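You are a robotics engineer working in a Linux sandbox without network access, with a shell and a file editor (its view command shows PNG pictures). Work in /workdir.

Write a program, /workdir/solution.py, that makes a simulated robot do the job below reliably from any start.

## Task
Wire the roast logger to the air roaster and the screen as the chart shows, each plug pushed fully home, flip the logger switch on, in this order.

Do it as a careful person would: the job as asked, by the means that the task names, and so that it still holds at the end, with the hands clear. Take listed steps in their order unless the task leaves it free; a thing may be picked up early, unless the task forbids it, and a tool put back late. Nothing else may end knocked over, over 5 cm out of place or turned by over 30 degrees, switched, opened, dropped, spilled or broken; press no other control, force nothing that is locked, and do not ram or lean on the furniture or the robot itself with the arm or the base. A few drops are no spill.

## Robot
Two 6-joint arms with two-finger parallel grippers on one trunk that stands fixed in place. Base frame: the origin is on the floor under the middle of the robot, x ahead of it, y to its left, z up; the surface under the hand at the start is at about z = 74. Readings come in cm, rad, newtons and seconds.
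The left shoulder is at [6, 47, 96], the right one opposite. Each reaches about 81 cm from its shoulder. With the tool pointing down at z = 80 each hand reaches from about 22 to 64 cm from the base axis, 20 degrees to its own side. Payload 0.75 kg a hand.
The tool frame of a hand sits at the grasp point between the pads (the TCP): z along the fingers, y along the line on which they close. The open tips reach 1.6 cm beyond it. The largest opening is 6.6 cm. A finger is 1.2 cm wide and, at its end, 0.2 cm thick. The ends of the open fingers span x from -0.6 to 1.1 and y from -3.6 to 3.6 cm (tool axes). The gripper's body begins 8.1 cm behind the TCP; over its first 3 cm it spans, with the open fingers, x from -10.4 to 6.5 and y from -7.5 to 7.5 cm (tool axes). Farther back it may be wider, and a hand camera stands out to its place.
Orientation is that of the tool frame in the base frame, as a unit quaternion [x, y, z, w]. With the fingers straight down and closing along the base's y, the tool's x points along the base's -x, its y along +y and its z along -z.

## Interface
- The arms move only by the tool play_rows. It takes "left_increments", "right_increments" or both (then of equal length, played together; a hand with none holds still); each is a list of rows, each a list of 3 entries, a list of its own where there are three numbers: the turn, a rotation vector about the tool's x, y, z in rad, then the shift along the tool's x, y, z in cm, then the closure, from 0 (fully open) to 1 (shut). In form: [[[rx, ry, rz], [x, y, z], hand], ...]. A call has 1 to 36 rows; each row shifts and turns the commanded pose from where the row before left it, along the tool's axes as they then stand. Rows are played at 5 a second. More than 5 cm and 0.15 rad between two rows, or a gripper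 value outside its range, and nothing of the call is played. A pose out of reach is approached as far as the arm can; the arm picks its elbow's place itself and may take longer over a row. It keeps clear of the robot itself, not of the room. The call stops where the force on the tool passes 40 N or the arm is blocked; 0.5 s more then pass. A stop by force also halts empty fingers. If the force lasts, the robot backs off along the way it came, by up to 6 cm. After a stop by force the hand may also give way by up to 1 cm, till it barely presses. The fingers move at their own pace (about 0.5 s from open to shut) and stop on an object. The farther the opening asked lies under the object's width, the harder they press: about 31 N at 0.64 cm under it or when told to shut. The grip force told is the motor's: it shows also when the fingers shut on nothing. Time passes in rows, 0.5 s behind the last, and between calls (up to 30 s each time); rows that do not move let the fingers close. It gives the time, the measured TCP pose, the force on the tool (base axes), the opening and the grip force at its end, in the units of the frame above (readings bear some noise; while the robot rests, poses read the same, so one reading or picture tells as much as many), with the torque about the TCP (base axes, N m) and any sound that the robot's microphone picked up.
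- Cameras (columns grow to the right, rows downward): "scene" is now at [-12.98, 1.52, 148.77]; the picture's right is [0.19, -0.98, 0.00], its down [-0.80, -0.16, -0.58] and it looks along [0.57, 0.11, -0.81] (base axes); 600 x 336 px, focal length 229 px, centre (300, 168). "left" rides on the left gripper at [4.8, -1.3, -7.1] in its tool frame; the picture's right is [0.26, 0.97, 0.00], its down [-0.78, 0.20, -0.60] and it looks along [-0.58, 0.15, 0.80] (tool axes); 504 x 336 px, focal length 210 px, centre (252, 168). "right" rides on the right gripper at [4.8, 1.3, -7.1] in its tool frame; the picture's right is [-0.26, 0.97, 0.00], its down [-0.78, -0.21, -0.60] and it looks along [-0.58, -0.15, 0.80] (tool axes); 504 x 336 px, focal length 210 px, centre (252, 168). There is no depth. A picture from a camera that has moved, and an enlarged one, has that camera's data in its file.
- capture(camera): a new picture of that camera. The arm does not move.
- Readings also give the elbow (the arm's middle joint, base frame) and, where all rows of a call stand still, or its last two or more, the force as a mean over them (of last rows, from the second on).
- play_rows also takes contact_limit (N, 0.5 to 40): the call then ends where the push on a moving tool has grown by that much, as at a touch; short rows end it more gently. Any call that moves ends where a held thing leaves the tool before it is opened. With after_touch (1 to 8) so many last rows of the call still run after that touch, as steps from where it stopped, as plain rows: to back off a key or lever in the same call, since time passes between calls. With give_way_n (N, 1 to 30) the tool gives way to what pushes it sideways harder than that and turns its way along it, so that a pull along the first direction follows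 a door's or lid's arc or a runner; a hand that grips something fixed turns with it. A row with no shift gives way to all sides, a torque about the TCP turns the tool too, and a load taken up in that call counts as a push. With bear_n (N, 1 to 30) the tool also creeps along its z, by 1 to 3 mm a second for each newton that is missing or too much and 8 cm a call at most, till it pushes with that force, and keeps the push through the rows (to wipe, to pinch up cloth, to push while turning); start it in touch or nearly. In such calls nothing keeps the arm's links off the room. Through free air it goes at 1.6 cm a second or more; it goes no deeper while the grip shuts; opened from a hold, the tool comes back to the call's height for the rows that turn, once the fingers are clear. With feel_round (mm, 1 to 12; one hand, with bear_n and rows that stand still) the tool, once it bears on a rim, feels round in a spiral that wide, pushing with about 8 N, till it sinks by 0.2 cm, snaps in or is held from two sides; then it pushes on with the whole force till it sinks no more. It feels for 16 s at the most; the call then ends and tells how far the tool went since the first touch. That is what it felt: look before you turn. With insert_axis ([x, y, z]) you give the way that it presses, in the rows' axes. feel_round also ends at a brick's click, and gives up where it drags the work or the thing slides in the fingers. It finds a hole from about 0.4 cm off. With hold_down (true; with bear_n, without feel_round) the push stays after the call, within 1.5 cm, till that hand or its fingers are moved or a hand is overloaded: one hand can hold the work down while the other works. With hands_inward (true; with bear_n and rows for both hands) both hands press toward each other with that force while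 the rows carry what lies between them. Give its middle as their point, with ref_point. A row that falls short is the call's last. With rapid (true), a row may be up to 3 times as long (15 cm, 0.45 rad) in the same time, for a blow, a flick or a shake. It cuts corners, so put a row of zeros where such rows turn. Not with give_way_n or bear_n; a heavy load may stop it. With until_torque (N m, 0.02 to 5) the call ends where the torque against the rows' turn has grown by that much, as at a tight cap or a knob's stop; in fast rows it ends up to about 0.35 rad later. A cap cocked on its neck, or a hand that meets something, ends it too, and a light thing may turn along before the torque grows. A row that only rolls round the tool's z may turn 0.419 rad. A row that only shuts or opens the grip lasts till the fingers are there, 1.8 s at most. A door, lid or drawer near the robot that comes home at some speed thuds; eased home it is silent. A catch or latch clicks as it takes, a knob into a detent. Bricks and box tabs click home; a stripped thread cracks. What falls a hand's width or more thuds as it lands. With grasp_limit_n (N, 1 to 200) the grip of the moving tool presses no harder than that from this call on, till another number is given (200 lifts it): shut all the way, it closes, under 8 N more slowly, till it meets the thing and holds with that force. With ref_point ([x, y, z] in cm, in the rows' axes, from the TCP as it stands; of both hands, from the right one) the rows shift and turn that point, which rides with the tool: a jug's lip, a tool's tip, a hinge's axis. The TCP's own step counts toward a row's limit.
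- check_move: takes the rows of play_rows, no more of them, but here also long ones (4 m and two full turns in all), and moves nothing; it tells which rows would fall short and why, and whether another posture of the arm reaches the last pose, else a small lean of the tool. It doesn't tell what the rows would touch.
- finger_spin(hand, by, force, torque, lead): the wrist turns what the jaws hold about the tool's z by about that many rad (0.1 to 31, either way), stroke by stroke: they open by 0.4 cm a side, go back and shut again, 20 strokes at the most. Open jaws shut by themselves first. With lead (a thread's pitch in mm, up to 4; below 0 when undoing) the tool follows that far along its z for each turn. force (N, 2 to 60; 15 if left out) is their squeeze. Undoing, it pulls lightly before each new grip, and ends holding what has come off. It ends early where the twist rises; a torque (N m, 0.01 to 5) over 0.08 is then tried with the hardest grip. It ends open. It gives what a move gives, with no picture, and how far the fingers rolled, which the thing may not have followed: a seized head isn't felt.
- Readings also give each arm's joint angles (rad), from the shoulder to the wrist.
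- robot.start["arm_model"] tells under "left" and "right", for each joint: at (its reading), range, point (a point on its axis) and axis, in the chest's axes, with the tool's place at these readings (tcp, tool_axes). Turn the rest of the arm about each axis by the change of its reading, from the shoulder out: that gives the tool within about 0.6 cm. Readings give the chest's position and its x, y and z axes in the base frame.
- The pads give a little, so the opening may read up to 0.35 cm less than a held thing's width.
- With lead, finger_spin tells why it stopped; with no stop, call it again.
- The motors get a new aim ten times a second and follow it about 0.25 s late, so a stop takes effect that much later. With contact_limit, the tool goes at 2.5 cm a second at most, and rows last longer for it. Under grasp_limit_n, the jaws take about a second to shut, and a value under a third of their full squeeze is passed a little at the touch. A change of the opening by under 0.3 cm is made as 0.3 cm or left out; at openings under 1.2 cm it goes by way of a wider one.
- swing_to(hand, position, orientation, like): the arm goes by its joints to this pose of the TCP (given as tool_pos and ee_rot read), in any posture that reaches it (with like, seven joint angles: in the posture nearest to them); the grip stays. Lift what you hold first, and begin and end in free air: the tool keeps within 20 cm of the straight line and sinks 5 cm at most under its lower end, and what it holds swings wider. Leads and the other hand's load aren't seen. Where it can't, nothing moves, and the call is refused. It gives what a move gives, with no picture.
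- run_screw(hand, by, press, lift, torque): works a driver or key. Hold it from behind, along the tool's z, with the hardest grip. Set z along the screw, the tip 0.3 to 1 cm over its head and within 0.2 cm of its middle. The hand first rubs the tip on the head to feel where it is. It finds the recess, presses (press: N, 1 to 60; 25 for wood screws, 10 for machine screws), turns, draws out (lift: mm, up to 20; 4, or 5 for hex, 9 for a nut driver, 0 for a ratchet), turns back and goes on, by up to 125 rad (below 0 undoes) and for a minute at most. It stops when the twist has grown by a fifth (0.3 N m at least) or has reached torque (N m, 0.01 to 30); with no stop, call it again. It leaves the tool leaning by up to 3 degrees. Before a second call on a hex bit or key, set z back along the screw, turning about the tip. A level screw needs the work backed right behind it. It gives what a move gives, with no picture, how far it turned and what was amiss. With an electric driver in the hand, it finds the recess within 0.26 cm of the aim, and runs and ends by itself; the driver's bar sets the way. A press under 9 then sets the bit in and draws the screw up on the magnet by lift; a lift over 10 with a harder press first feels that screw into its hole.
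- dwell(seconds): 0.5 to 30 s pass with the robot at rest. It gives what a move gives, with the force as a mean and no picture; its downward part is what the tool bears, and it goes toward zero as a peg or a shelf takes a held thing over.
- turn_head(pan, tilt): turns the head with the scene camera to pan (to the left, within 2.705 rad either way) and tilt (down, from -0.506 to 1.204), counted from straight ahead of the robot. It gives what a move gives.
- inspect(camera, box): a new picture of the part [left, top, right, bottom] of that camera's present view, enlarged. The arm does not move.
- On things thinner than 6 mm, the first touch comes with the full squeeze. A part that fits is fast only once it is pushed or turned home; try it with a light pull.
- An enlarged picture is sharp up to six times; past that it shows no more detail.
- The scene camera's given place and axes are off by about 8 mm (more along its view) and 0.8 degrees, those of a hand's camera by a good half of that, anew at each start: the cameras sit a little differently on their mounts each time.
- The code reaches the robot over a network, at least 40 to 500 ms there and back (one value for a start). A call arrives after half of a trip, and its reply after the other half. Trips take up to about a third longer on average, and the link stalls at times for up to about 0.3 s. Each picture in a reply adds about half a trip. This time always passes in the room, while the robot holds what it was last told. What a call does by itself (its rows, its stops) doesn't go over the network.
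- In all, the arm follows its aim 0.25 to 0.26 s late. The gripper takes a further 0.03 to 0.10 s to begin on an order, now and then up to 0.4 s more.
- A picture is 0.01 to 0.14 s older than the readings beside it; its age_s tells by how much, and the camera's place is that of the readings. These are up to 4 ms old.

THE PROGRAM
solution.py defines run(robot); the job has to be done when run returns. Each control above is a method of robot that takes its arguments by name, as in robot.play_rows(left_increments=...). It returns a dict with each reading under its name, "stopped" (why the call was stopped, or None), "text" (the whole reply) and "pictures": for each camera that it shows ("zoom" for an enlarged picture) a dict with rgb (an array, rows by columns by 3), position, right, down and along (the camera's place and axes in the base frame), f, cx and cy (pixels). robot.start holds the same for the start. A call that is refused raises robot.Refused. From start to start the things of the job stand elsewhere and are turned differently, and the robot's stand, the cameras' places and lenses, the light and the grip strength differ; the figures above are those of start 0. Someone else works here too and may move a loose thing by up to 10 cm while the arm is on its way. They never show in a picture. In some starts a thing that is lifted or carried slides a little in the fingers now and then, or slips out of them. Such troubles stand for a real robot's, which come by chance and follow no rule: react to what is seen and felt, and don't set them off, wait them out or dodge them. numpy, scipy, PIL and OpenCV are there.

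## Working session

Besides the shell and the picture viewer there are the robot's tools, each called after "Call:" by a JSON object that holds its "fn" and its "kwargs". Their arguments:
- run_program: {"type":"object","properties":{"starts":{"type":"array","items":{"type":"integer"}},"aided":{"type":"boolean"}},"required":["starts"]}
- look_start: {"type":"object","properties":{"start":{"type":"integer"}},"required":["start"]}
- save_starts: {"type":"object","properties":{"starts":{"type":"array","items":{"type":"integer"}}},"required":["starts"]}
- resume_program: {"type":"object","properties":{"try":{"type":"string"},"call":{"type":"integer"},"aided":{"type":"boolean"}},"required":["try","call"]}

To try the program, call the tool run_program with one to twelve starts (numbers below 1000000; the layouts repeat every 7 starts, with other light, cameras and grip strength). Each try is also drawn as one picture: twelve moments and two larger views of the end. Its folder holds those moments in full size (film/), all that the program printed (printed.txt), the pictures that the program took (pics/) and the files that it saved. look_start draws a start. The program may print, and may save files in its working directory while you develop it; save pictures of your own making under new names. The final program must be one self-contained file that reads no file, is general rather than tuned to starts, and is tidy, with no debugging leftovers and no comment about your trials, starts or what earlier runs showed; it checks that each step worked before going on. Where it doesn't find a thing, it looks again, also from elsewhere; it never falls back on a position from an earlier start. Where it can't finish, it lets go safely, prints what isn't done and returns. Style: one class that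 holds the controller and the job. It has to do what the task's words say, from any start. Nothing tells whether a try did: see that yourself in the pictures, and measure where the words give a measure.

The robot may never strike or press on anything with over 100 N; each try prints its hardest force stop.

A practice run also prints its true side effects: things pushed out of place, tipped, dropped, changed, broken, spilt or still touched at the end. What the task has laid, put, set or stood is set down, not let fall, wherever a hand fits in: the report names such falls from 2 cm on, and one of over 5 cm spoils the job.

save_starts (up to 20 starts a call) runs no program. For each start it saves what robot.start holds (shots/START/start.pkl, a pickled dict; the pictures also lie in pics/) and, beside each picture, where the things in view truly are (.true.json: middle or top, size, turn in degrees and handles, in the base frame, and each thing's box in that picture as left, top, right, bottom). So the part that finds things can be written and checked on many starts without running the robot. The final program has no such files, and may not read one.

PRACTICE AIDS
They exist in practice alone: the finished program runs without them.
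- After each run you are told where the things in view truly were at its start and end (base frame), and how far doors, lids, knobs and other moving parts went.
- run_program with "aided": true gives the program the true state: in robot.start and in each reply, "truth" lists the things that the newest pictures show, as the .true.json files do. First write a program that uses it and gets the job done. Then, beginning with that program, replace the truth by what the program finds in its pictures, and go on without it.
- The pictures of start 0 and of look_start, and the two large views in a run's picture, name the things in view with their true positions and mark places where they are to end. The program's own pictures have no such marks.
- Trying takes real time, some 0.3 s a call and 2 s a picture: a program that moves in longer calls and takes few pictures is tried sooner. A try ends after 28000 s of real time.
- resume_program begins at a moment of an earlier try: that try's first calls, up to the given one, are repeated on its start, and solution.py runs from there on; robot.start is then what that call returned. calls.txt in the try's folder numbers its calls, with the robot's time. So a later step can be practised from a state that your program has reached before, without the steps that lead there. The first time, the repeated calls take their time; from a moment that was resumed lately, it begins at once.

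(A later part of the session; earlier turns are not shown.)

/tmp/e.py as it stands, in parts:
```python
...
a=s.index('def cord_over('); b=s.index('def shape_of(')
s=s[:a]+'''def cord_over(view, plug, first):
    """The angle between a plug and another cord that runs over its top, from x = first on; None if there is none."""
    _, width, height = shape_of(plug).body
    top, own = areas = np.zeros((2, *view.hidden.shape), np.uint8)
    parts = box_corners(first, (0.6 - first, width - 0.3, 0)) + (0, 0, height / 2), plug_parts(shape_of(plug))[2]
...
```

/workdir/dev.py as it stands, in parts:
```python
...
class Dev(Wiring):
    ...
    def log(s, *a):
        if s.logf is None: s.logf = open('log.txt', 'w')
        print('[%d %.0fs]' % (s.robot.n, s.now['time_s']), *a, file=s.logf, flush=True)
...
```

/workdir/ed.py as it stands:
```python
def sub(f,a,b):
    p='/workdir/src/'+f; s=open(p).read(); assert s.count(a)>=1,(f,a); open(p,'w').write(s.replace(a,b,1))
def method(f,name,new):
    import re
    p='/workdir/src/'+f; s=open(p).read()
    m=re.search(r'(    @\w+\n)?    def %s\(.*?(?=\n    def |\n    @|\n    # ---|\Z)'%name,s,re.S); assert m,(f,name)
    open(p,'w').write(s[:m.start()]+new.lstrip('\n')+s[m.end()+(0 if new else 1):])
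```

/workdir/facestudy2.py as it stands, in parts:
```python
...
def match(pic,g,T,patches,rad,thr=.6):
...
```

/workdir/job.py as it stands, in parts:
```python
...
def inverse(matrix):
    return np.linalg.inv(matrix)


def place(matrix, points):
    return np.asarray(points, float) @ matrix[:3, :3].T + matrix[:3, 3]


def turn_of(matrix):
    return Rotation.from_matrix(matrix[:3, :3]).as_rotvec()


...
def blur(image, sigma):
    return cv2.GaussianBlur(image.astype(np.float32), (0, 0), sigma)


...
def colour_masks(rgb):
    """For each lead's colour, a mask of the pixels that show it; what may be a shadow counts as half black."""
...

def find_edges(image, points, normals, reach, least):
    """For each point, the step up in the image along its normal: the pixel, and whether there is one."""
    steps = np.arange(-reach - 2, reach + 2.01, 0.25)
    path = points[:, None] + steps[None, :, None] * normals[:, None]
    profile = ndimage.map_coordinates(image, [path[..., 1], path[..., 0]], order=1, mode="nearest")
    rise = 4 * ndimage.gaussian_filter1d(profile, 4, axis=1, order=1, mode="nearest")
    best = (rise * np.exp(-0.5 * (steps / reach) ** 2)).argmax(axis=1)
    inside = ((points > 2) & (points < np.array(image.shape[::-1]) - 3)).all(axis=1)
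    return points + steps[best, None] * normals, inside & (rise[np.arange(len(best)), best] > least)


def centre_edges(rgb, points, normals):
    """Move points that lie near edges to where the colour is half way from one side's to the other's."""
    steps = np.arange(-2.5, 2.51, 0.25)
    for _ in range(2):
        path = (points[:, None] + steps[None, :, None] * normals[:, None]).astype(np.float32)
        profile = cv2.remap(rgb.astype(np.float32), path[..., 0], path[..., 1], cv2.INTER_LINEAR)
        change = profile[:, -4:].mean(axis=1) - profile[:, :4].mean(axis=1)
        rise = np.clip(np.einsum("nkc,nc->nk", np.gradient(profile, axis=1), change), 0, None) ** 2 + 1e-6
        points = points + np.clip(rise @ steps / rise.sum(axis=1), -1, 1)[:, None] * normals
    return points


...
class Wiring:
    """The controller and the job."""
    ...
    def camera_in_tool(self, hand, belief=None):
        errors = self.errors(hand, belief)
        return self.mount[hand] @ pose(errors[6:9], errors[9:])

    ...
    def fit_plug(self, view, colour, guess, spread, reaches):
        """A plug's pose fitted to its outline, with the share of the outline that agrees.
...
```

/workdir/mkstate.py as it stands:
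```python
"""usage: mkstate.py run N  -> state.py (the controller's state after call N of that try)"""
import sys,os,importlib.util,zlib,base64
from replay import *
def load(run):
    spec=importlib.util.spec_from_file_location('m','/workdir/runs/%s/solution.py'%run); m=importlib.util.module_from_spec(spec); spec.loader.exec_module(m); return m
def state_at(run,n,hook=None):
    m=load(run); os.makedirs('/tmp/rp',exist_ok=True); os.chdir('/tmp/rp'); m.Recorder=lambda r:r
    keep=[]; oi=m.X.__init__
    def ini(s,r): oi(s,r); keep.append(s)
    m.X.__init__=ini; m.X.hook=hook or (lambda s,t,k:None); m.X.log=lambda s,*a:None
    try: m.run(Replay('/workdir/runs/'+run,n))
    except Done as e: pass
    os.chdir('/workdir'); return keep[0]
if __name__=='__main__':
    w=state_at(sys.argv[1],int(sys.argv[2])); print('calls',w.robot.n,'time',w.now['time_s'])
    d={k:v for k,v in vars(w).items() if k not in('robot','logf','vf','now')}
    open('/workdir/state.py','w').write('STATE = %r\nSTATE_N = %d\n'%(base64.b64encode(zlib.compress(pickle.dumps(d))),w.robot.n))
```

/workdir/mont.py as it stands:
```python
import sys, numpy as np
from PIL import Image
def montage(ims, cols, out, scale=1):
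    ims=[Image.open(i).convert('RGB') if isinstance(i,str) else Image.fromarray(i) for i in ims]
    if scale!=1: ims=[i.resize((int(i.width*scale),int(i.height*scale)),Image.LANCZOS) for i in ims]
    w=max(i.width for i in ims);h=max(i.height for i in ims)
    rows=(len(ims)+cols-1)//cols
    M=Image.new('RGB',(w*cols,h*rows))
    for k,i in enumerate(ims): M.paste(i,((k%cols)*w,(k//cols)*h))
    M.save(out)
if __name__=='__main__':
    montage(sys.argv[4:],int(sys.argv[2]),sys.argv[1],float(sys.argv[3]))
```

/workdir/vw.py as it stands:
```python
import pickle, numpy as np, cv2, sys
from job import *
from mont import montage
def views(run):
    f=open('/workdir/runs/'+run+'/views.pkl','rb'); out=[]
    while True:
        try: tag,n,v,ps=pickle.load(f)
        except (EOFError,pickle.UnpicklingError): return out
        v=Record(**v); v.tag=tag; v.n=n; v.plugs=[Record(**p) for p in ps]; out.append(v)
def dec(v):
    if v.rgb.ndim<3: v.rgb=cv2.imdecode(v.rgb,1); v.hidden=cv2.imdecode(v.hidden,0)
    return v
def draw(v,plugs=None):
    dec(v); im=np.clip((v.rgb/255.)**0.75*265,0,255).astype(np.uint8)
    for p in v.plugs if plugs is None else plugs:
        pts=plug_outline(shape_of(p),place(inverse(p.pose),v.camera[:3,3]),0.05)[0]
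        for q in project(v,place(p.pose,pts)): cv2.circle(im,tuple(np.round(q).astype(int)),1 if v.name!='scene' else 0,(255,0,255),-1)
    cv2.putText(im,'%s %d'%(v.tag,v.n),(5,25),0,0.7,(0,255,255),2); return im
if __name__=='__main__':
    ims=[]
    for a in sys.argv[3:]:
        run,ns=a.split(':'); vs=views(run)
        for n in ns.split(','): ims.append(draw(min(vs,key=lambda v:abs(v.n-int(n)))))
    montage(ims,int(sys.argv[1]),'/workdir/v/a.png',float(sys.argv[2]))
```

View /workdir/v/a.png

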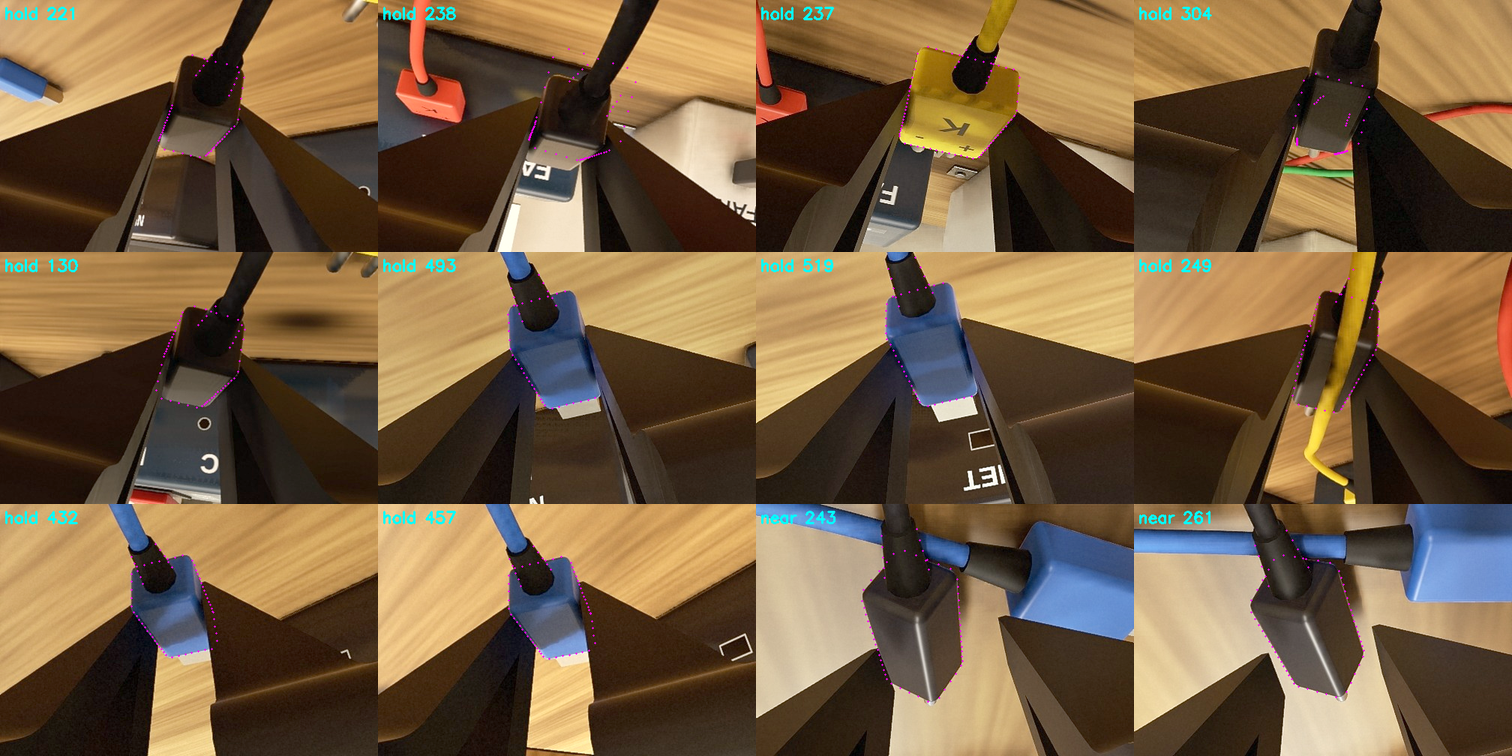

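```bash
cd /workdir && cat > t31.py <<'E'
import sys,re,glob
import numpy as np
def vec(s): return np.array([float(x) for x in s.split()])
for run in sys.argv[1:]:
    col=None; first=False
    for l in open('runs/%s/log.txt'%run):
        m=re.match(r'\[(\d+) \d+s\] (\w+)',l)
        if not m: continue
        n,tag=m.groups()
        if tag=='move': col=re.search(r'colour=(\w+)',l)[1][:3]; hand=re.search(r'hand=(\w)',l)[1]; to=float(re.search(r'to=(\S+)',l)[1]); lean=float(re.search(r'lean=(\S+)',l)[1]); pushed=False
        if tag=='pushed': pushed=True
        if tag=='hold':
            d=dict(re.findall(r'(\w+)=(\[.*?\]|\S+)',l)); r=vec(d['r'][1:-1])
            if float(d['across'])>0.2 or abs(r[1])>0.12 or abs(float(d['along']))>0.5:
                print(run[-2:],n,col,hand,'lean%.2f'%lean,'P' if pushed else '-',d['share'],d['merit'],'al',d['along'],'ac',d['across'],'pitch',r[1])
E
python3 t31.py 029_start2{0,1,2,3,4,5} 022_start1{5,7,8} 020_start14 | column -t | cut -c1-100
```

```text
bash: column: command not found
Traceback (most recent call last):
  File "/workdir/t31.py", line 15, in <module>
    print(run[-2:],n,col,hand,'lean%.2f'%lean,'P' if pushed else '-',d['share'],d['merit'],'al',d['along'],'ac',d['across'],'pitch',r[1])
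                                                                                ~^^^^^^^^^
KeyError: 'merit'
Exception ignored on flushing sys.stdout:
BrokenPipeError: [Errno 32] Broken pipe
```

```bash
cd /workdir && cat > t32.py <<'E'
import sys,re,glob
import numpy as np
def vec(s): return np.array([float(x) for x in s.split()])
for run in sys.argv[1:]:
    col=None; L=open('runs/%s/log.txt'%run).read().split('\n'); out=None
    for k,l in enumerate(L):
        m=re.match(r'\[(\d+) \d+s\] +(\w+)',l)
        if not m: continue
        n,tag=m.groups(); d=dict(re.findall(r'(\w+)=(\[.*?\]|\S+)',l))
        if tag=='move': col=d['colour'][:3]; hand=d['hand'][0]; to=float(d['to']); lean=float(d['lean']); nl=0
        if tag=='line': tip=vec(d['tip'][1:-1]); r=vec(d['r'][1:-1]); nl+=1
        if tag=='entered': out='%s %s %s %s %5.1f L%.2f n%d last[%5.2f %5.2f %5.2f] p%5.2f ent[%5.2f %5.2f %5.2f]'%(run[-2:],n,col,hand,to,lean,nl,*tip,r[1],*vec(d['p'][1:-1])); nl=0; got=False
        if tag=='truth' and out and not got:
            ts=[x.split() for x in l.split('truth ')[1].split(' | ') if x.startswith(col)]
            t=min(ts,key=lambda t:abs(float(t[1].split(',')[1])-to)); out+=' T %s %s %s'%tuple(t[1:]); got=True
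            if not any(' gap ' in x for x in L[k:k+5]): print(out,'snap'); out=None
        if tag=='gap' and out: print(out,'tip %.2f'%vec(d['tip'][1:-1])[0]); out=None
E
python3 t32.py 029_start2{0,1,2,3,4,5}
```

```text
20 70 red l  23.8 L0.29 n4 last[-0.39  0.09  0.00] p-0.00 ent[-1.24 -0.08 -0.09] T 51.6,24.0,78.2 y0 t89 tip 0.63
20 103 yel l  28.8 L0.42 n4 last[-0.22  0.07  0.04] p-0.00 ent[-1.30 -0.02 -0.14] T 51.5,29.0,78.2 y1 t90 tip 0.56
20 140 red l   1.3 L0.55 n6 last[-0.17 -0.02 -0.06] p-0.00 ent[-1.32 -0.06 -0.11] T 51.7,1.5,78.1 y0 t92 tip 0.68
20 196 bla l  18.8 L0.42 n5 last[-0.06 -0.01  0.02] p-0.00 ent[-1.10 -0.03 -0.04] T 51.7,19.1,78.2 y-1 t91 tip 0.45
20 234 bla l   6.3 L0.66 n6 last[-2.04  0.10 -0.13] p 0.19 ent[-2.32 -0.06 -0.23] T 51.9,6.5,78.0 y0 t95 tip -0.94
20 272 bla l   6.3 L0.66 n4 last[-0.40  0.07 -0.01] p 0.00 ent[-1.27 -0.04 -0.04] T 51.6,6.5,78.2 y0 t91 tip 0.42
20 328 yel r  -8.7 L0.42 n5 last[-0.26  0.08 -0.01] p-0.00 ent[-1.11  0.04  0.02] T 51.6,-8.5,78.3 y0 t89 tip 0.66
20 382 gre r  -3.7 L0.42 n4 last[-0.28 -0.03 -0.04] p 0.01 ent[-1.07  0.04 -0.00] T 51.8,-3.5,78.2 y0 t90 tip 0.84
20 418 gre l  33.8 L0.42 n6 last[-0.21  0.04 -0.04] p-0.00 ent[-1.34  0.04 -0.21] T 51.2,34.0,78.2 y1 t89 tip 0.29
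20 433 gre l  33.8 L0.42 n5 last[-0.12  0.02  0.08] p 0.00 ent[-1.08  0.00 -0.05] T 51.5,34.0,78.2 y0 t90 tip 0.62
20 492 blu r -13.7 L0.55 n4 last[-0.35 -0.00  0.01] p-0.00 ent[-1.12  0.27 -0.18] T 51.4,-13.2,78.1 y1 t90 tip 0.21
20 505 blu r -13.7 L0.55 n4 last[-0.30 -0.04 -0.08] p-0.00 ent[-0.89  0.01 -0.06] T 52.0,-13.5,78.2 y0 t90 tip 0.81
20 537 blu r -30.7 L0.42 n4 last[-0.26  0.05  0.01] p-0.00 ent[-0.79 -0.02 -0.11] T 51.8,-30.5,78.2 y-1 t89 tip 0.72
21 70 yel r  -9.4 L0.42 n4 last[-0.32  0.05  0.03] p 0.00 ent[-1.40  0.12 -0.07] T 51.7,-8.5,78.2 y0 t91 tip 0.67
21 102 red l   0.6 L0.55 n4 last[-0.37  0.01  0.01] p 0.00 ent[-1.35 -0.06 -0.14] T 51.6,1.5,78.1 y1 t92 tip 0.51
21 134 red l  23.2 L0.42 n4 last[-0.26  0.03  0.02] p 0.00 ent[-1.12 -0.02 -0.05] T 51.7,24.0,78.1 y0 t91 tip 0.64
21 271 yel l  28.2 L0.55 n4 last[-0.41 -0.03 -0.09] p 0.00 ent[-1.28  0.04 -0.05] T 51.5,29.0,78.2 y0 t90 tip 0.53
21 326 bla l  18.2 L0.42 n4 last[-0.38 -0.01 -0.07] p-0.00 ent[-1.46 -0.12 -0.16] T 51.6,19.0,78.1 y1 t91 tip 0.25
21 339 bla l  18.2 L0.42 n4 last[-0.39  0.04 -0.06] p 0.00 ent[-1.08 -0.03 -0.07] T 51.7,19.0,78.2 y-1 t91 tip 0.51
21 377 bla l   5.6 L0.55 n6 last[-0.29  0.01  0.01] p 0.00 ent[-1.00  0.04 -0.07] T 51.9,6.5,78.1 y0 t91 tip 0.73
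21 444 gre r  -4.4 L0.42 n4 last[-0.34  0.00 -0.07] p 0.00 ent[-1.13 -0.03 -0.08] T 51.9,-3.5,78.2 y0 t91 tip 0.88
22 72 gre l  33.7 L0.29 n5 last[-0.26  0.02 -0.02] p 0.00 ent[-1.14  0.10 -0.15] T 51.7,34.0,78.2 y1 t90 tip 0.73
22 105 yel r  -8.8 L0.42 n4 last[-0.41  0.02 -0.08] p 0.00 ent[-1.12 -0.01 -0.03] T 51.7,-8.5,78.2 y0 t90 tip 0.65
22 137 red l  23.7 L0.42 n4 last[-0.38 -0.06  0.06] p 0.00 ent[-1.02  0.07 -0.12] T 51.8,24.0,78.2 y0 t91 tip 0.90
22 190 gre r  -3.8 L0.42 n4 last[-0.32  0.02  0.10] p 0.00 ent[-1.06 -0.03 -0.10] T 51.9,-3.5,78.2 y0 t90 tip 0.95
22 222 red l   1.2 L0.66 n4 last[-0.41 -0.00 -0.01] p-0.00 ent[-1.31 -0.07 -0.02] T 51.6,1.5,78.2 y1 t90 tip 0.61
22 259 yel l  28.7 L0.42 n6 last[ 0.07 -0.27  0.20] p-0.01 ent[-1.38  0.01 -0.18] T 51.5,29.0,78.2 y0 t90 tip 0.53
22 342 bla l  18.7 L0.29 n6 last[-0.11 -0.17 -0.03] p-0.00 ent[-1.34 -0.26 -0.23] T 51.2,18.7,78.0 y0 t90 tip 0.06
22 357 bla l  18.7 L0.29 n5 last[-0.20 -0.04  0.01] p 0.00 ent[-1.27 -0.01 -0.11] T 51.8,19.0,78.1 y0 t92 tip 0.60
22 392 bla l   6.2 L0.55 n5 last[-0.30 -0.02 -0.03] p 0.01 ent[-1.27 -0.30 -0.19] T 51.3,6.2,77.7 y4 t77 tip 0.12
22 409 bla l   6.2 L0.55 n6 last[-0.11  0.03 -0.32] p 0.01 ent[-1.25 -0.27  0.09] T 51.2,6.2,78.4 y0 t90 tip 0.14
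22 426 bla l   6.2 L0.55 n6 last[-0.48 -0.12 -0.42] p 0.00 ent[-0.95  0.03 -0.02] T 51.7,6.5,78.2 y0 t90 tip 0.70
22 462 blu r -30.8 L0.42 n4 last[-0.30  0.05 -0.05] p 0.00 ent[-0.93 -0.01 -0.07] T 52.0,-30.5,78.2 y1 t91 tip 0.65
22 494 blu r -13.8 L0.42 n4 last[-0.44  0.01  0.03] p-0.00 ent[-0.89 -0.04 -0.15] T 52.0,-13.5,78.1 y0 t92 tip 0.75
23 70 yel r  -8.7 L0.42 n4 last[-0.43 -0.02  0.03] p-0.00 ent[-1.13  0.03 -0.01] T 51.8,-8.5,78.2 y0 t90 tip 0.75
23 102 red l   1.3 L0.66 n4 last[-0.27  0.06 -0.04] p 0.00 ent[-1.36 -0.14 -0.03] T 51.7,1.5,78.2 y0 t91 tip 0.71
23 135 red l  23.8 L0.42 n4 last[-0.37  0.04  0.01] p 0.00 ent[-1.08 -0.00 -0.07] T 51.6,24.0,78.2 y0 t90 tip 0.64
23 189 bla l  18.8 L0.42 n4 last[-0.33  0.02 -0.05] p 0.00 ent[-1.02 -0.00 -0.08] T 51.7,19.0,78.2 y0 t91 tip 0.55
23 224 yel l  28.8 L0.42 n5 last[-0.09 -0.04  0.09] p-0.01 ent[-1.28  0.07 -0.12] T 51.5,29.0,78.2 y0 t90 tip 0.50
23 306 gre r  -3.7 L0.42 n5 last[-0.32 -0.05  0.02] p 0.01 ent[-1.34  0.07 -0.12] T 51.9,-3.5,78.2 y0 t91 tip 0.86
23 340 gre l  33.8 L0.42 n5 last[-0.18  0.02  0.08] p 0.00 ent[-1.09  0.06 -0.10] T 51.7,34.0,78.2 y1 t90 tip 0.73
23 373 bla l   6.3 L0.42 n4 last[-0.33 -0.03  0.07] p 0.00 ent[-0.98  0.06 -0.01] T 51.8,6.5,78.2 y-1 t90 tip 0.82
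23 409 blu r -13.7 L0.42 n4 last[-0.35  0.04  0.04] p-0.00 ent[-0.99  0.02 -0.05] T 52.0,-13.5,78.2 y0 t90 tip 0.63
23 511 blu r -30.7 L0.42 n4 last[-0.34 -0.02  0.06] p-0.00 ent[-0.96 -0.00 -0.21] T 52.0,-30.5,78.0 y0 t94 tip 0.61
24 72 gre l  34.0 L0.29 n4 last[-0.24 -0.04 -0.01] p-0.01 ent[-1.12  0.04 -0.11] T 51.5,34.0,78.2 y0 t90 tip 0.55
24 106 red l  24.0 L0.42 n4 last[-0.45  0.01 -0.04] p 0.00 ent[-0.99  0.03 -0.07] T 51.8,24.0,78.2 y0 t90 tip 0.85
24 189 bla l  19.0 L0.42 n6 last[-0.27  0.20 -0.11] p 0.01 ent[-1.19 -0.03 -0.10] T 51.7,19.0,78.2 y-1 t91 tip 0.56
24 222 yel r  -8.5 L0.42 n4 last[-0.22 -0.02  0.04] p 0.00 ent[-1.31  0.05 -0.07] T 51.5,-8.5,78.2 y0 t90 tip 0.53
24 276 gre r  -3.5 L0.42 n4 last[-0.42  0.05  0.03] p-0.00 ent[-1.09  0.06 -0.02] T 51.7,-3.5,78.2 y0 t90 tip 0.79
24 394 red l   1.5 L0.66 n4 last[-0.34  0.07 -0.07] p-0.00 ent[-1.24 -0.03 -0.07] T 51.6,1.5,78.2 y1 t90 tip 0.60
25 77 red l  24.5 L0.29 n6 last[-0.15 -0.07  0.11] p 0.00 ent[-1.13  0.06 -0.10] T 51.7,24.0,78.2 y0 t90 tip 0.73
25 114 yel l  29.5 L0.42 n6 last[ 0.02  0.03  0.24] p-0.00 ent[-1.26  0.04 -0.09] T 51.5,29.0,78.2 y1 t90 tip 0.59
25 151 red l   1.9 L0.55 n6 last[-0.15 -0.22  0.03] p-0.00 ent[-1.16 -0.00  0.06] T 51.6,1.5,78.2 y1 t90 tip 0.54
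25 209 bla l  19.5 L0.42 n6 last[-0.03 -0.15  0.03] p-0.00 ent[-1.28 -0.03 -0.09] T 51.6,19.0,78.2 y1 t91 tip 0.36
25 224 bla l  19.5 L0.42 n5 last[-0.29  0.01 -0.08] p 0.00 ent[-1.04  0.03 -0.01] T 51.9,19.0,78.1 y0 t92 tip 0.69
25 318 yel r  -8.1 L0.42 n6 last[-0.12  0.00  0.08] p-0.00 ent[-1.37  0.16 -0.04] T 51.6,-8.5,78.2 y0 t90 tip 0.61
25 371 gre r  -3.1 L0.55 n4 last[-0.43 -0.01  0.03] p 0.00 ent[-1.41  0.08 -0.12] T 51.8,-3.5,78.2 y0 t90 tip 0.84
25 403 gre l  34.5 L0.42 n4 last[-0.34  0.07  0.01] p 0.00 ent[-1.32  0.04 -0.21] T 51.6,34.0,78.2 y0 t90 tip 0.65
25 454 bla l   6.9 L0.42 n4 last[-0.28 -0.01  0.01] p 0.01 ent[-1.21  0.04 -0.09] T 51.4,6.5,78.1 y0 t90 tip 0.27
25 467 bla l   6.9 L0.42 n4 last[-0.48 -0.04  0.08] p-0.00 ent[-1.35 -0.12 -0.06] T 51.8,6.5,78.2 y1 t91 tip 0.58
25 502 blu r -30.0 L0.42 n4 last[-0.44  0.05  0.05] p 0.00 ent[-1.16  0.07 -0.13] T 51.8,-30.5,78.0 y0 t95 tip 0.30
25 515 blu r -30.0 L0.42 n4 last[-0.36  0.03  0.06] p 0.00 ent[-1.25  0.08 -0.14] T 51.8,-30.5,78.0 y0 t96 tip 0.30
25 553 blu r -13.1 L0.42 n4 last[-0.31 -0.06 -0.01] p-0.00 ent[-1.04  0.04 -0.18] T 51.9,-13.6,78.0 y1 t94 tip 0.56
25 586 blu r -30.0 L0.42 n4 last[-0.34 -0.02 -0.04] p 0.00 ent[-1.04  0.06 -0.08] T 52.0,-30.5,78.0 y0 t94 tip 0.54
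```

```bash
cd /workdir && python3 t31.py 029_start2{0,1,2,3,4,5} | cut -c1-100
```

```text
20 223 bla l lean0.66 - 0.56 0.976 al -0.791 ac 0.348 pitch 0.22
20 225 bla l lean0.66 - 0.692 1.064 al -0.644 ac 0.324 pitch 0.198
20 227 bla l lean0.66 - 0.485 1.004 al -2.43 ac 1.04 pitch -0.497
20 229 bla l lean0.66 - 0.538 0.793 al -0.904 ac 0.139 pitch 0.092
20 231 bla l lean0.66 - 0.72 1.074 al -1.674 ac 0.382 pitch 0.251
20 233 bla l lean0.66 - 0.756 1.101 al -1.743 ac 0.533 pitch 0.19
20 236 bla l lean0.66 P 0.538 0.99 al -1.086 ac 0.281 pitch -0.119
20 265 bla l lean0.66 - 0.545 1.023 al -1.318 ac 1.129 pitch -0.51
20 267 bla l lean0.66 - 0.69 1.046 al -0.774 ac 0.371 pitch 0.223
20 269 bla l lean0.66 - 0.371 0.918 al -2.069 ac 1.121 pitch -0.578
20 271 bla l lean0.66 - 0.621 1.089 al -1.76 ac 0.204 pitch 0.099
20 274 bla l lean0.66 P 0.69 0.775 al -0.592 ac 1.07 pitch 0.252
20 528 blu r lean0.42 - 1.0 1.776 al 0.498 ac 0.085 pitch -0.144
21 368 bla l lean0.55 - 0.677 1.004 al -0.27 ac 0.393 pitch -0.174
21 370 bla l lean0.55 - 0.448 0.592 al -0.172 ac 0.253 pitch -0.108
21 372 bla l lean0.55 - 0.548 0.657 al -0.186 ac 0.342 pitch -0.157
21 374 bla l lean0.55 - 0.385 0.804 al -1.706 ac 0.171 pitch -0.119
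22 304 bla l lean0.42 - 0.963 1.705 al 0.347 ac 0.172 pitch 0.483
22 389 bla l lean0.55 - 0.69 1.223 al -0.203 ac 0.221 pitch -0.114
22 394 bla l lean0.55 P 0.84 1.311 al 0.43 ac 0.493 pitch 0.225
22 421 bla l lean0.55 P 0.769 1.294 al -0.129 ac 0.214 pitch -0.101
22 423 bla l lean0.55 P 0.893 1.365 al 0.169 ac 0.22 pitch 0.098
```

```bash
cd /workdir && python3 - <<'E'
from vw import *
ims=[]
for run,ns in (('029_start20',(223,231)),('029_start21',(364,370)),('029_start22',(304,389)),('029_start24',(130,183)),('029_start25',(450,))):
    vs=views(run)
    for n in ns:
        v=min((v for v in vs if v.tag=='hold'),key=lambda v:abs(v.n-n)); dec(v)
        im=np.clip((v.rgb/255.)**0.5*290,0,255).astype(np.uint8)
        cv2.putText(im,'%s %d'%(run[-2:],v.n),(5,25),0,0.7,(0,255,255),2); ims.append(im)
montage(ims,3,'v/a.png',1.0)
E
```

```text
(no output)
```

View /workdir/v/a.png

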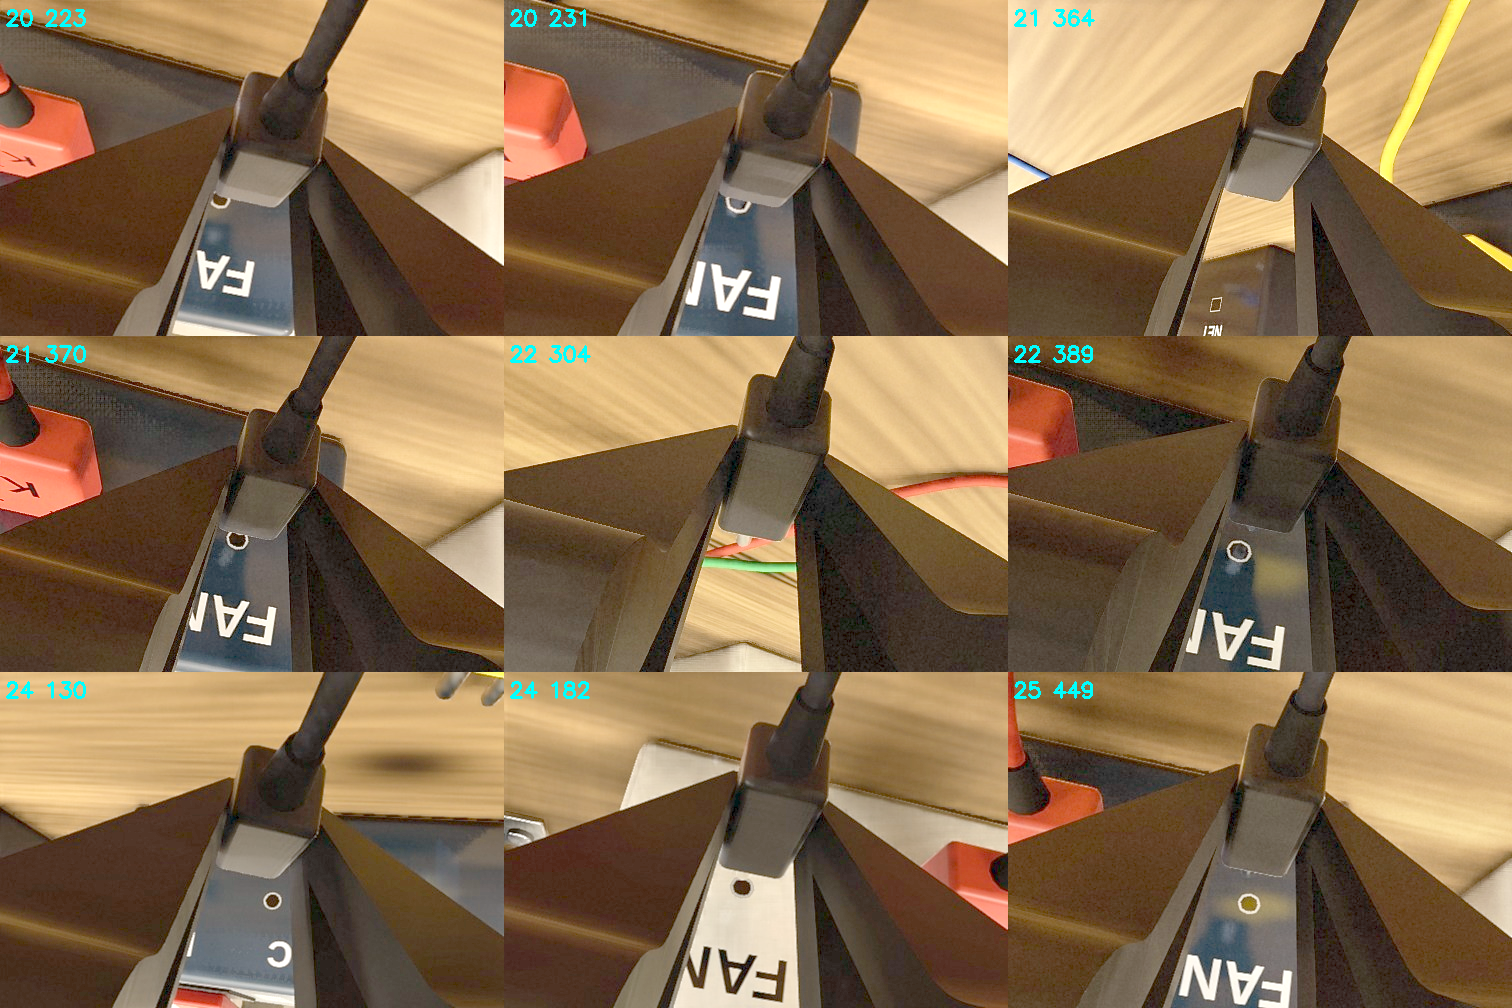

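```bash
cd /workdir && cat replay.py && cat > mkhold.py <<'E'
import sys,pickle
from mkstate import *
run=sys.argv[1]; out=[]; prior={}
def hook(s,tag,kw):
    if tag=='shut': prior.clear()
    if tag=='pushed': prior['pushed']=True
    if tag=='hold':
        v=kw['view']; h=s.held; prior.setdefault('seat',h.seat.copy()); prior.setdefault('n',s.robot.n)
        base=v.camera@np.linalg.inv(s.camera_in_tool(h.hand))
        out.append(dict(run=run,n=s.robot.n,first=prior['n'],pushed='pushed' in prior,colour=h.colour,prior=base@prior['seat'],guess=base@h.seat,fit=kw['plugs'][0].pose))
state_at(run,10000,hook)
pickle.dump(out,open('/workdir/holds_%s.pkl'%run,'wb')); print(run,len(out))
E
time (echo 029_start2{0,1,2,3,4,5} | tr ' ' '\n' | OMP_NUM_THREADS=1 xargs -P2 -n1 python3 mkhold.py 2>&1 | grep 029_)
```

```text
import pickle, cv2, numpy as np, sys
sys.path.insert(0,'/workdir')
np.set_printoptions(precision=3,suppress=True,linewidth=220)
class Done(BaseException): pass
def calls(d):
    f=open(d+'/rec.pkl','rb'); start=pickle.load(f); out=[]
    while True:
        try: out.append(pickle.load(f))
        except (EOFError,pickle.UnpicklingError): return start,out
def decode(r):
    r=dict(r)
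    if r.get('pictures'): r['pictures']={k:dict(p,rgb=cv2.imdecode(p['rgb'],1)) for k,p in r['pictures'].items()}
    return r
class Replay:
    class Refused(Exception): pass
    def __init__(s,d,stop=None): s.start,s.c=calls(d); s.n=0; s.i=0; s.stop=stop
    def __getattr__(s,name):
        def call(**kw):
            if s.i>=len(s.c) or s.n==s.stop or s.c[s.i][0]!=name: raise Done((s.i,name,s.c[s.i][0] if s.i<len(s.c) else None))
            r=s.c[s.i][2]; s.i+=1
            if isinstance(r,str): raise s.Refused(r)
            s.n+=1; return decode(r)
        return call
029_start20 91
029_start21 62
029_start22 92
029_start23 68
029_start24 42
029_start25 99
real	2m58.739s
user	5m43.678s
sys	0m2.147s
```

```bash
cd /workdir && cat > /tmp/e.py <<'E'
from ed import *
p='/workdir/src/a_head.py'; s=open(p).read()
a=s.index('def find_edges('); b=s.index('def centre_edges(')
s=s[:a]+'''def find_edges(image, points, normals, reach, least):
    """For each point, the step up in the image along its normal: the pixel, and whether there is one.

    In an image of several channels, any change counts as a step."""
    steps = np.arange(-reach - 2, reach + 2.01, 0.25)
    path = points[:, None] + steps[None, :, None] * normals[:, None]
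    profiles = [ndimage.map_coordinates(channel, [path[..., 1], path[..., 0]], order=1, mode="nearest")
                for channel in np.moveaxis(np.atleast_3d(image), 2, 0)]
    rises = 4 * ndimage.gaussian_filter1d(profiles, 4, axis=2, order=1, mode="nearest")
    rise = rises[0] if image.ndim == 2 else np.linalg.norm(rises, axis=0)
    best = (rise * np.exp(-0.5 * (steps / reach) ** 2)).argmax(axis=1)
    inside = ((points > 2) & (points < np.array(image.shape[1::-1]) - 3)).all(axis=1)
    return points + steps[best, None] * normals, inside & (rise[np.arange(len(best)), best] > least)


'''+s[b:]
open(p,'w').write(s)
E
python3 /tmp/e.py; ./build.sh x_cls.py x_job.py; cat > t33.py <<'E'
from vw import *
import job, glob
np.set_printoptions(precision=2,suppress=True,linewidth=200)
def data(colour):
    for f in sorted(glob.glob('holds_*.pkl')):
        hs=[h for h in pickle.load(open(f,'rb')) if h['colour']==colour]
        if not hs: continue
        vs={v.n:v for v in views(hs[0]['run']) if v.tag=='hold'}
        for h in hs:
            v=dec(vs[h['n']]); v.masks=colour_masks(v.rgb); yield Record(**h),v
w=Wiring.__new__(Wiring)
def tip(prior,p):
    c=inverse(prior)@p; return np.r_[place(c,(1.4,0,0))-(1.4,0,0),turn_of(c)[1]]
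if __name__=='__main__':
  old=job.tint
  def free(rgb,colour): return np.log(blur(rgb,0.9)+12)*float(sys.argv[1])
  last=None
  for h,v in data('black'):
    if h.pushed: continue
    job.tint=old; a=w.fit_plug(v,'black',h.prior,(0.3, 0.15, 0.2, 0.04, 0.15, 0.06), (0.2, 0.1, 0.06))
    job.tint=free; b=w.fit_plug(v,'black',h.prior,(0.3, 0.15, 0.2, 0.04, 0.15, 0.06), (0.2, 0.1, 0.06))
    print(h.run[-2:],h.n,'%.2f'%a.share,tip(h.prior,a.pose),'| %.2f'%b.share,tip(h.prior,b.pose))
E
python3 t33.py 0.7
```

```text
20 165 0.78 [ 0.29 -0.02 -0.01 -0.02] | 0.79 [ 0.11  0.07  0.28 -0.06]
20 185 0.79 [-0.03  0.01  0.05  0.01] | 0.83 [-0.05  0.01  0.07  0.  ]
20 187 0.96 [ 0.08  0.03  0.01 -0.01] | 0.89 [ 0.07  0.03  0.02 -0.01]
20 189 0.89 [ 0.08  0.03  0.01 -0.01] | 0.88 [-0.03  0.01  0.06  0.  ]
20 191 0.85 [0.01 0.01 0.01 0.01] | 0.86 [ 0.04  0.03 -0.    0.01]
20 193 0.82 [-0.    0.    0.01  0.01] | 0.89 [-0.09  0.02  0.04  0.03]
20 195 0.82 [ 0.1   0.03  0.01 -0.01] | 0.81 [-0.01  0.    0.    0.02]
20 221 0.76 [ 0.07 -0.    0.06  0.  ] | 0.52 [-0.01 -0.02  0.08  0.01]
20 223 0.44 [-0.22 -0.3  -0.72  0.22] | 0.84 [-0.11  0.01  0.05  0.03]
20 225 0.52 [ 0.12 -0.19 -0.14  0.04] | 0.68 [ 0.08  0.03  0.07 -0.  ]
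20 227 0.36 [ 0.02 -0.27 -0.13  0.01] | 0.72 [0.02 0.02 0.04 0.01]
20 229 0.44 [-0.13  0.12 -0.21  0.05] | 0.76 [ 0.25  0.06  0.04 -0.02]
20 231 0.56 [ 0.14  0.05 -0.24  0.03] | 0.55 [-0.09 -0.14  0.41 -0.06]
20 233 0.29 [ 0.06 -0.07  0.1  -0.08] | 0.68 [ 0.27  0.06  0.06 -0.03]
20 263 0.84 [0.02 0.01 0.09 0.01] | 0.76 [-0.06 -0.    0.09  0.03]
20 265 0.43 [0.06 0.01 0.07 0.01] | 0.85 [0.02 0.05 0.09 0.01]
20 267 0.22 [ 0.07 -0.09  0.09  0.  ] | 0.81 [0.04 0.03 0.08 0.01]
20 269 0.20 [ 0.02 -0.15 -0.11  0.02] | 0.72 [ 0.3   0.07  0.1  -0.04]
20 271 0.28 [-0.11  0.07 -0.17  0.04] | 0.60 [ 0.25  0.06  0.19 -0.09]
21 297 0.96 [ 0.17  0.01 -0.05 -0.  ] | 0.92 [ 0.16  0.05  0.06 -0.03]
21 317 0.88 [ 0.05  0.01 -0.09  0.  ] | 0.92 [ 0.05  0.01 -0.1   0.01]
21 319 0.91 [-0.05  0.01 -0.03  0.01] | 0.94 [-0.06  0.01 -0.03  0.01]
21 321 0.91 [-0.04  0.01 -0.03  0.01] | 0.94 [-0.04  0.01 -0.03  0.01]
21 323 0.97 [-0.03  0.01 -0.03  0.01] | 0.97 [-0.03  0.01 -0.04  0.01]
21 325 0.94 [-0.03  0.01 -0.04  0.01] | 0.94 [-0.03  0.01 -0.04  0.01]
21 364 0.80 [ 0.18 -0.01 -0.07 -0.01] | 0.76 [ 0.18  0.   -0.07 -0.01]
21 366 0.48 [ 0.08 -0.09  0.2  -0.07] | 0.64 [ 0.16 -0.02 -0.03 -0.02]
21 368 0.63 [ 0.05 -0.26  0.61 -0.18] | 0.72 [-0.23  0.02  0.01  0.04]
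21 370 0.43 [ 0.09 -0.17  0.38 -0.12] | 0.82 [-0.24  0.05  0.    0.05]
21 372 0.45 [ 0.13 -0.16  0.23 -0.09] | 0.80 [ 0.21  0.02 -0.05 -0.02]
21 374 0.45 [ 0.09 -0.27  0.29 -0.12] | 0.74 [-0.07 -0.05  0.05 -0.01]
21 376 0.39 [ 0.11 -0.15  0.2  -0.07] | 0.80 [ 0.19  0.02 -0.05 -0.02]
22 284 0.93 [ 0.04  0.01 -0.07 -0.01] | 0.93 [ 0.02  0.04 -0.02 -0.02]
22 304 0.90 [ 0.02  0.04 -0.07  0.  ] | 0.91 [-0.07 -0.02  0.    0.  ]
22 329 1.00 [-0.03 -0.02 -0.05  0.02] | 1.00 [-0.03 -0.02 -0.05  0.02]
22 331 1.00 [-0.09  0.    0.    0.02] | 1.00 [-0.1  -0.01  0.02  0.02]
22 333 1.00 [-0.08  0.01 -0.01  0.02] | 1.00 [ 0.03  0.01 -0.07  0.  ]
22 335 1.00 [-0.07  0.01 -0.02  0.02] | 1.00 [ 0.03  0.01 -0.06 -0.  ]
22 337 1.00 [-0.07  0.   -0.01  0.02] | 1.00 [ 0.04  0.01 -0.07 -0.  ]
22 339 1.00 [-0.07  0.   -0.01  0.02] | 1.00 [ 0.04  0.01 -0.07 -0.  ]
22 341 1.00 [-0.07  0.01 -0.02  0.02] | 1.00 [ 0.04  0.01 -0.07 -0.  ]
22 381 0.89 [ 0.15 -0.01 -0.04 -0.01] | 0.88 [ 0.11 -0.01 -0.05  0.  ]
22 383 0.73 [ 0.14 -0.03 -0.01 -0.02] | 0.96 [ 0.12 -0.01 -0.02 -0.01]
22 385 0.66 [ 0.16 -0.04 -0.   -0.02] | 0.93 [ 0.14 -0.01 -0.02 -0.01]
22 387 0.68 [ 0.08 -0.16  0.4  -0.12] | 0.88 [ 0.14 -0.05 -0.02 -0.01]
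22 389 0.72 [ 0.17 -0.02 -0.07 -0.01] | 0.96 [ 0.15 -0.02 -0.07 -0.  ]
22 391 0.76 [ 0.19 -0.03 -0.06 -0.01] | 0.92 [-0.02 -0.01 -0.02  0.03]
23 160 0.96 [-0.   -0.01 -0.   -0.01] | 1.00 [-0.02 -0.04  0.01 -0.  ]
23 180 0.92 [ 0.05 -0.02 -0.08  0.01] | 0.92 [ 0.05 -0.02 -0.07  0.01]
23 182 0.93 [ 0.06  0.   -0.06  0.  ] | 0.93 [ 0.06  0.01 -0.07  0.01]
23 184 0.89 [-0.05 -0.01 -0.01  0.02] | 0.89 [-0.05 -0.   -0.01  0.02]
23 186 0.84 [ 0.03 -0.01 -0.07  0.02] | 0.89 [-0.02 -0.01 -0.06  0.03]
23 188 0.92 [ 0.04 -0.01 -0.07  0.02] | 0.86 [-0.03  0.01 -0.03  0.02]
23 249 0.88 [ 0.17 -0.01  0.14 -0.02] | 0.84 [ 0.16 -0.01  0.14 -0.02]
23 364 0.88 [ 0.41  0.05 -0.13  0.02] | 0.96 [ 0.37  0.04 -0.12  0.03]
23 366 0.74 [ 0.24 -0.15  0.44 -0.1 ] | 0.80 [ 0.22  0.03 -0.01  0.04]
23 368 0.65 [ 0.42  0.02 -0.13  0.02] | 0.82 [ 0.22  0.05 -0.04  0.05]
23 370 0.81 [ 0.42  0.03 -0.15  0.02] | 0.87 [ 0.29 -0.   -0.1   0.05]
23 372 0.83 [ 0.3  -0.01 -0.13  0.05] | 0.96 [ 0.37  0.01 -0.13  0.03]
24 130 0.23 [-0.01 -0.12  0.14 -0.02] | 1.00 [ 0.01  0.01  0.05 -0.  ]
24 156 0.93 [-0.02 -0.03 -0.02 -0.  ] | 0.90 [-0.03 -0.04 -0.02  0.  ]
24 176 0.81 [ 0.13  0.03 -0.06  0.01] | 0.96 [ 0.05 -0.04  0.01  0.  ]
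24 178 0.82 [ 0.05  0.03 -0.02  0.02] | 0.95 [ 0.03  0.01 -0.01  0.02]
24 180 0.89 [ 0.19  0.01 -0.05 -0.01] | 0.92 [ 0.04  0.01 -0.01  0.01]
24 182 0.82 [ 0.08  0.03 -0.03  0.01] | 0.95 [ 0.06  0.01 -0.02  0.01]
24 184 0.84 [ 0.21  0.03 -0.07 -0.01] | 0.89 [ 0.04  0.01 -0.02  0.02]
24 186 0.82 [ 0.08  0.03 -0.03  0.01] | 0.85 [ 0.02  0.01 -0.02  0.02]
24 188 0.86 [ 0.21  0.02 -0.06 -0.01] | 0.83 [ 0.03  0.02 -0.03  0.03]
25 176 0.89 [ 0.12  0.01  0.01 -0.02] | 0.88 [ 0.06  0.02  0.05 -0.01]
25 196 0.93 [ 0.04 -0.    0.04  0.01] | 0.82 [ 0.14  0.   -0.01  0.  ]
25 198 0.97 [0.06 0.02 0.03 0.01] | 0.92 [ 0.18  0.02 -0.01 -0.  ]
25 200 0.97 [0.08 0.01 0.03 0.  ] | 0.92 [ 0.19  0.01 -0.01 -0.01]
25 202 1.00 [0.1  0.02 0.03 0.  ] | 0.92 [ 0.2   0.02 -0.01 -0.01]
25 204 0.97 [0.1  0.02 0.03 0.  ] | 0.92 [ 0.2   0.02 -0.01 -0.01]
25 206 1.00 [ 0.11  0.02  0.03 -0.  ] | 0.92 [ 0.22  0.02 -0.01 -0.01]
25 208 0.97 [0.1  0.02 0.03 0.  ] | 0.92 [ 0.2   0.02 -0.02 -0.01]
25 445 1.00 [-0.03  0.03  0.03  0.01] | 0.97 [-0.04  0.03  0.03  0.01]
25 447 0.81 [ 0.15  0.01 -0.08 -0.  ] | 1.00 [ 0.1   0.04 -0.02 -0.01]
25 449 0.64 [ 0.12  0.06 -0.22  0.04] | 1.00 [ 0.11  0.05 -0.03 -0.  ]
25 451 0.84 [ 0.17  0.02 -0.06 -0.01] | 0.96 [ 0.16  0.03 -0.05 -0.01]
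25 453 0.85 [ 0.19  0.02 -0.04 -0.02] | 0.90 [0.01 0.01 0.   0.01]
```

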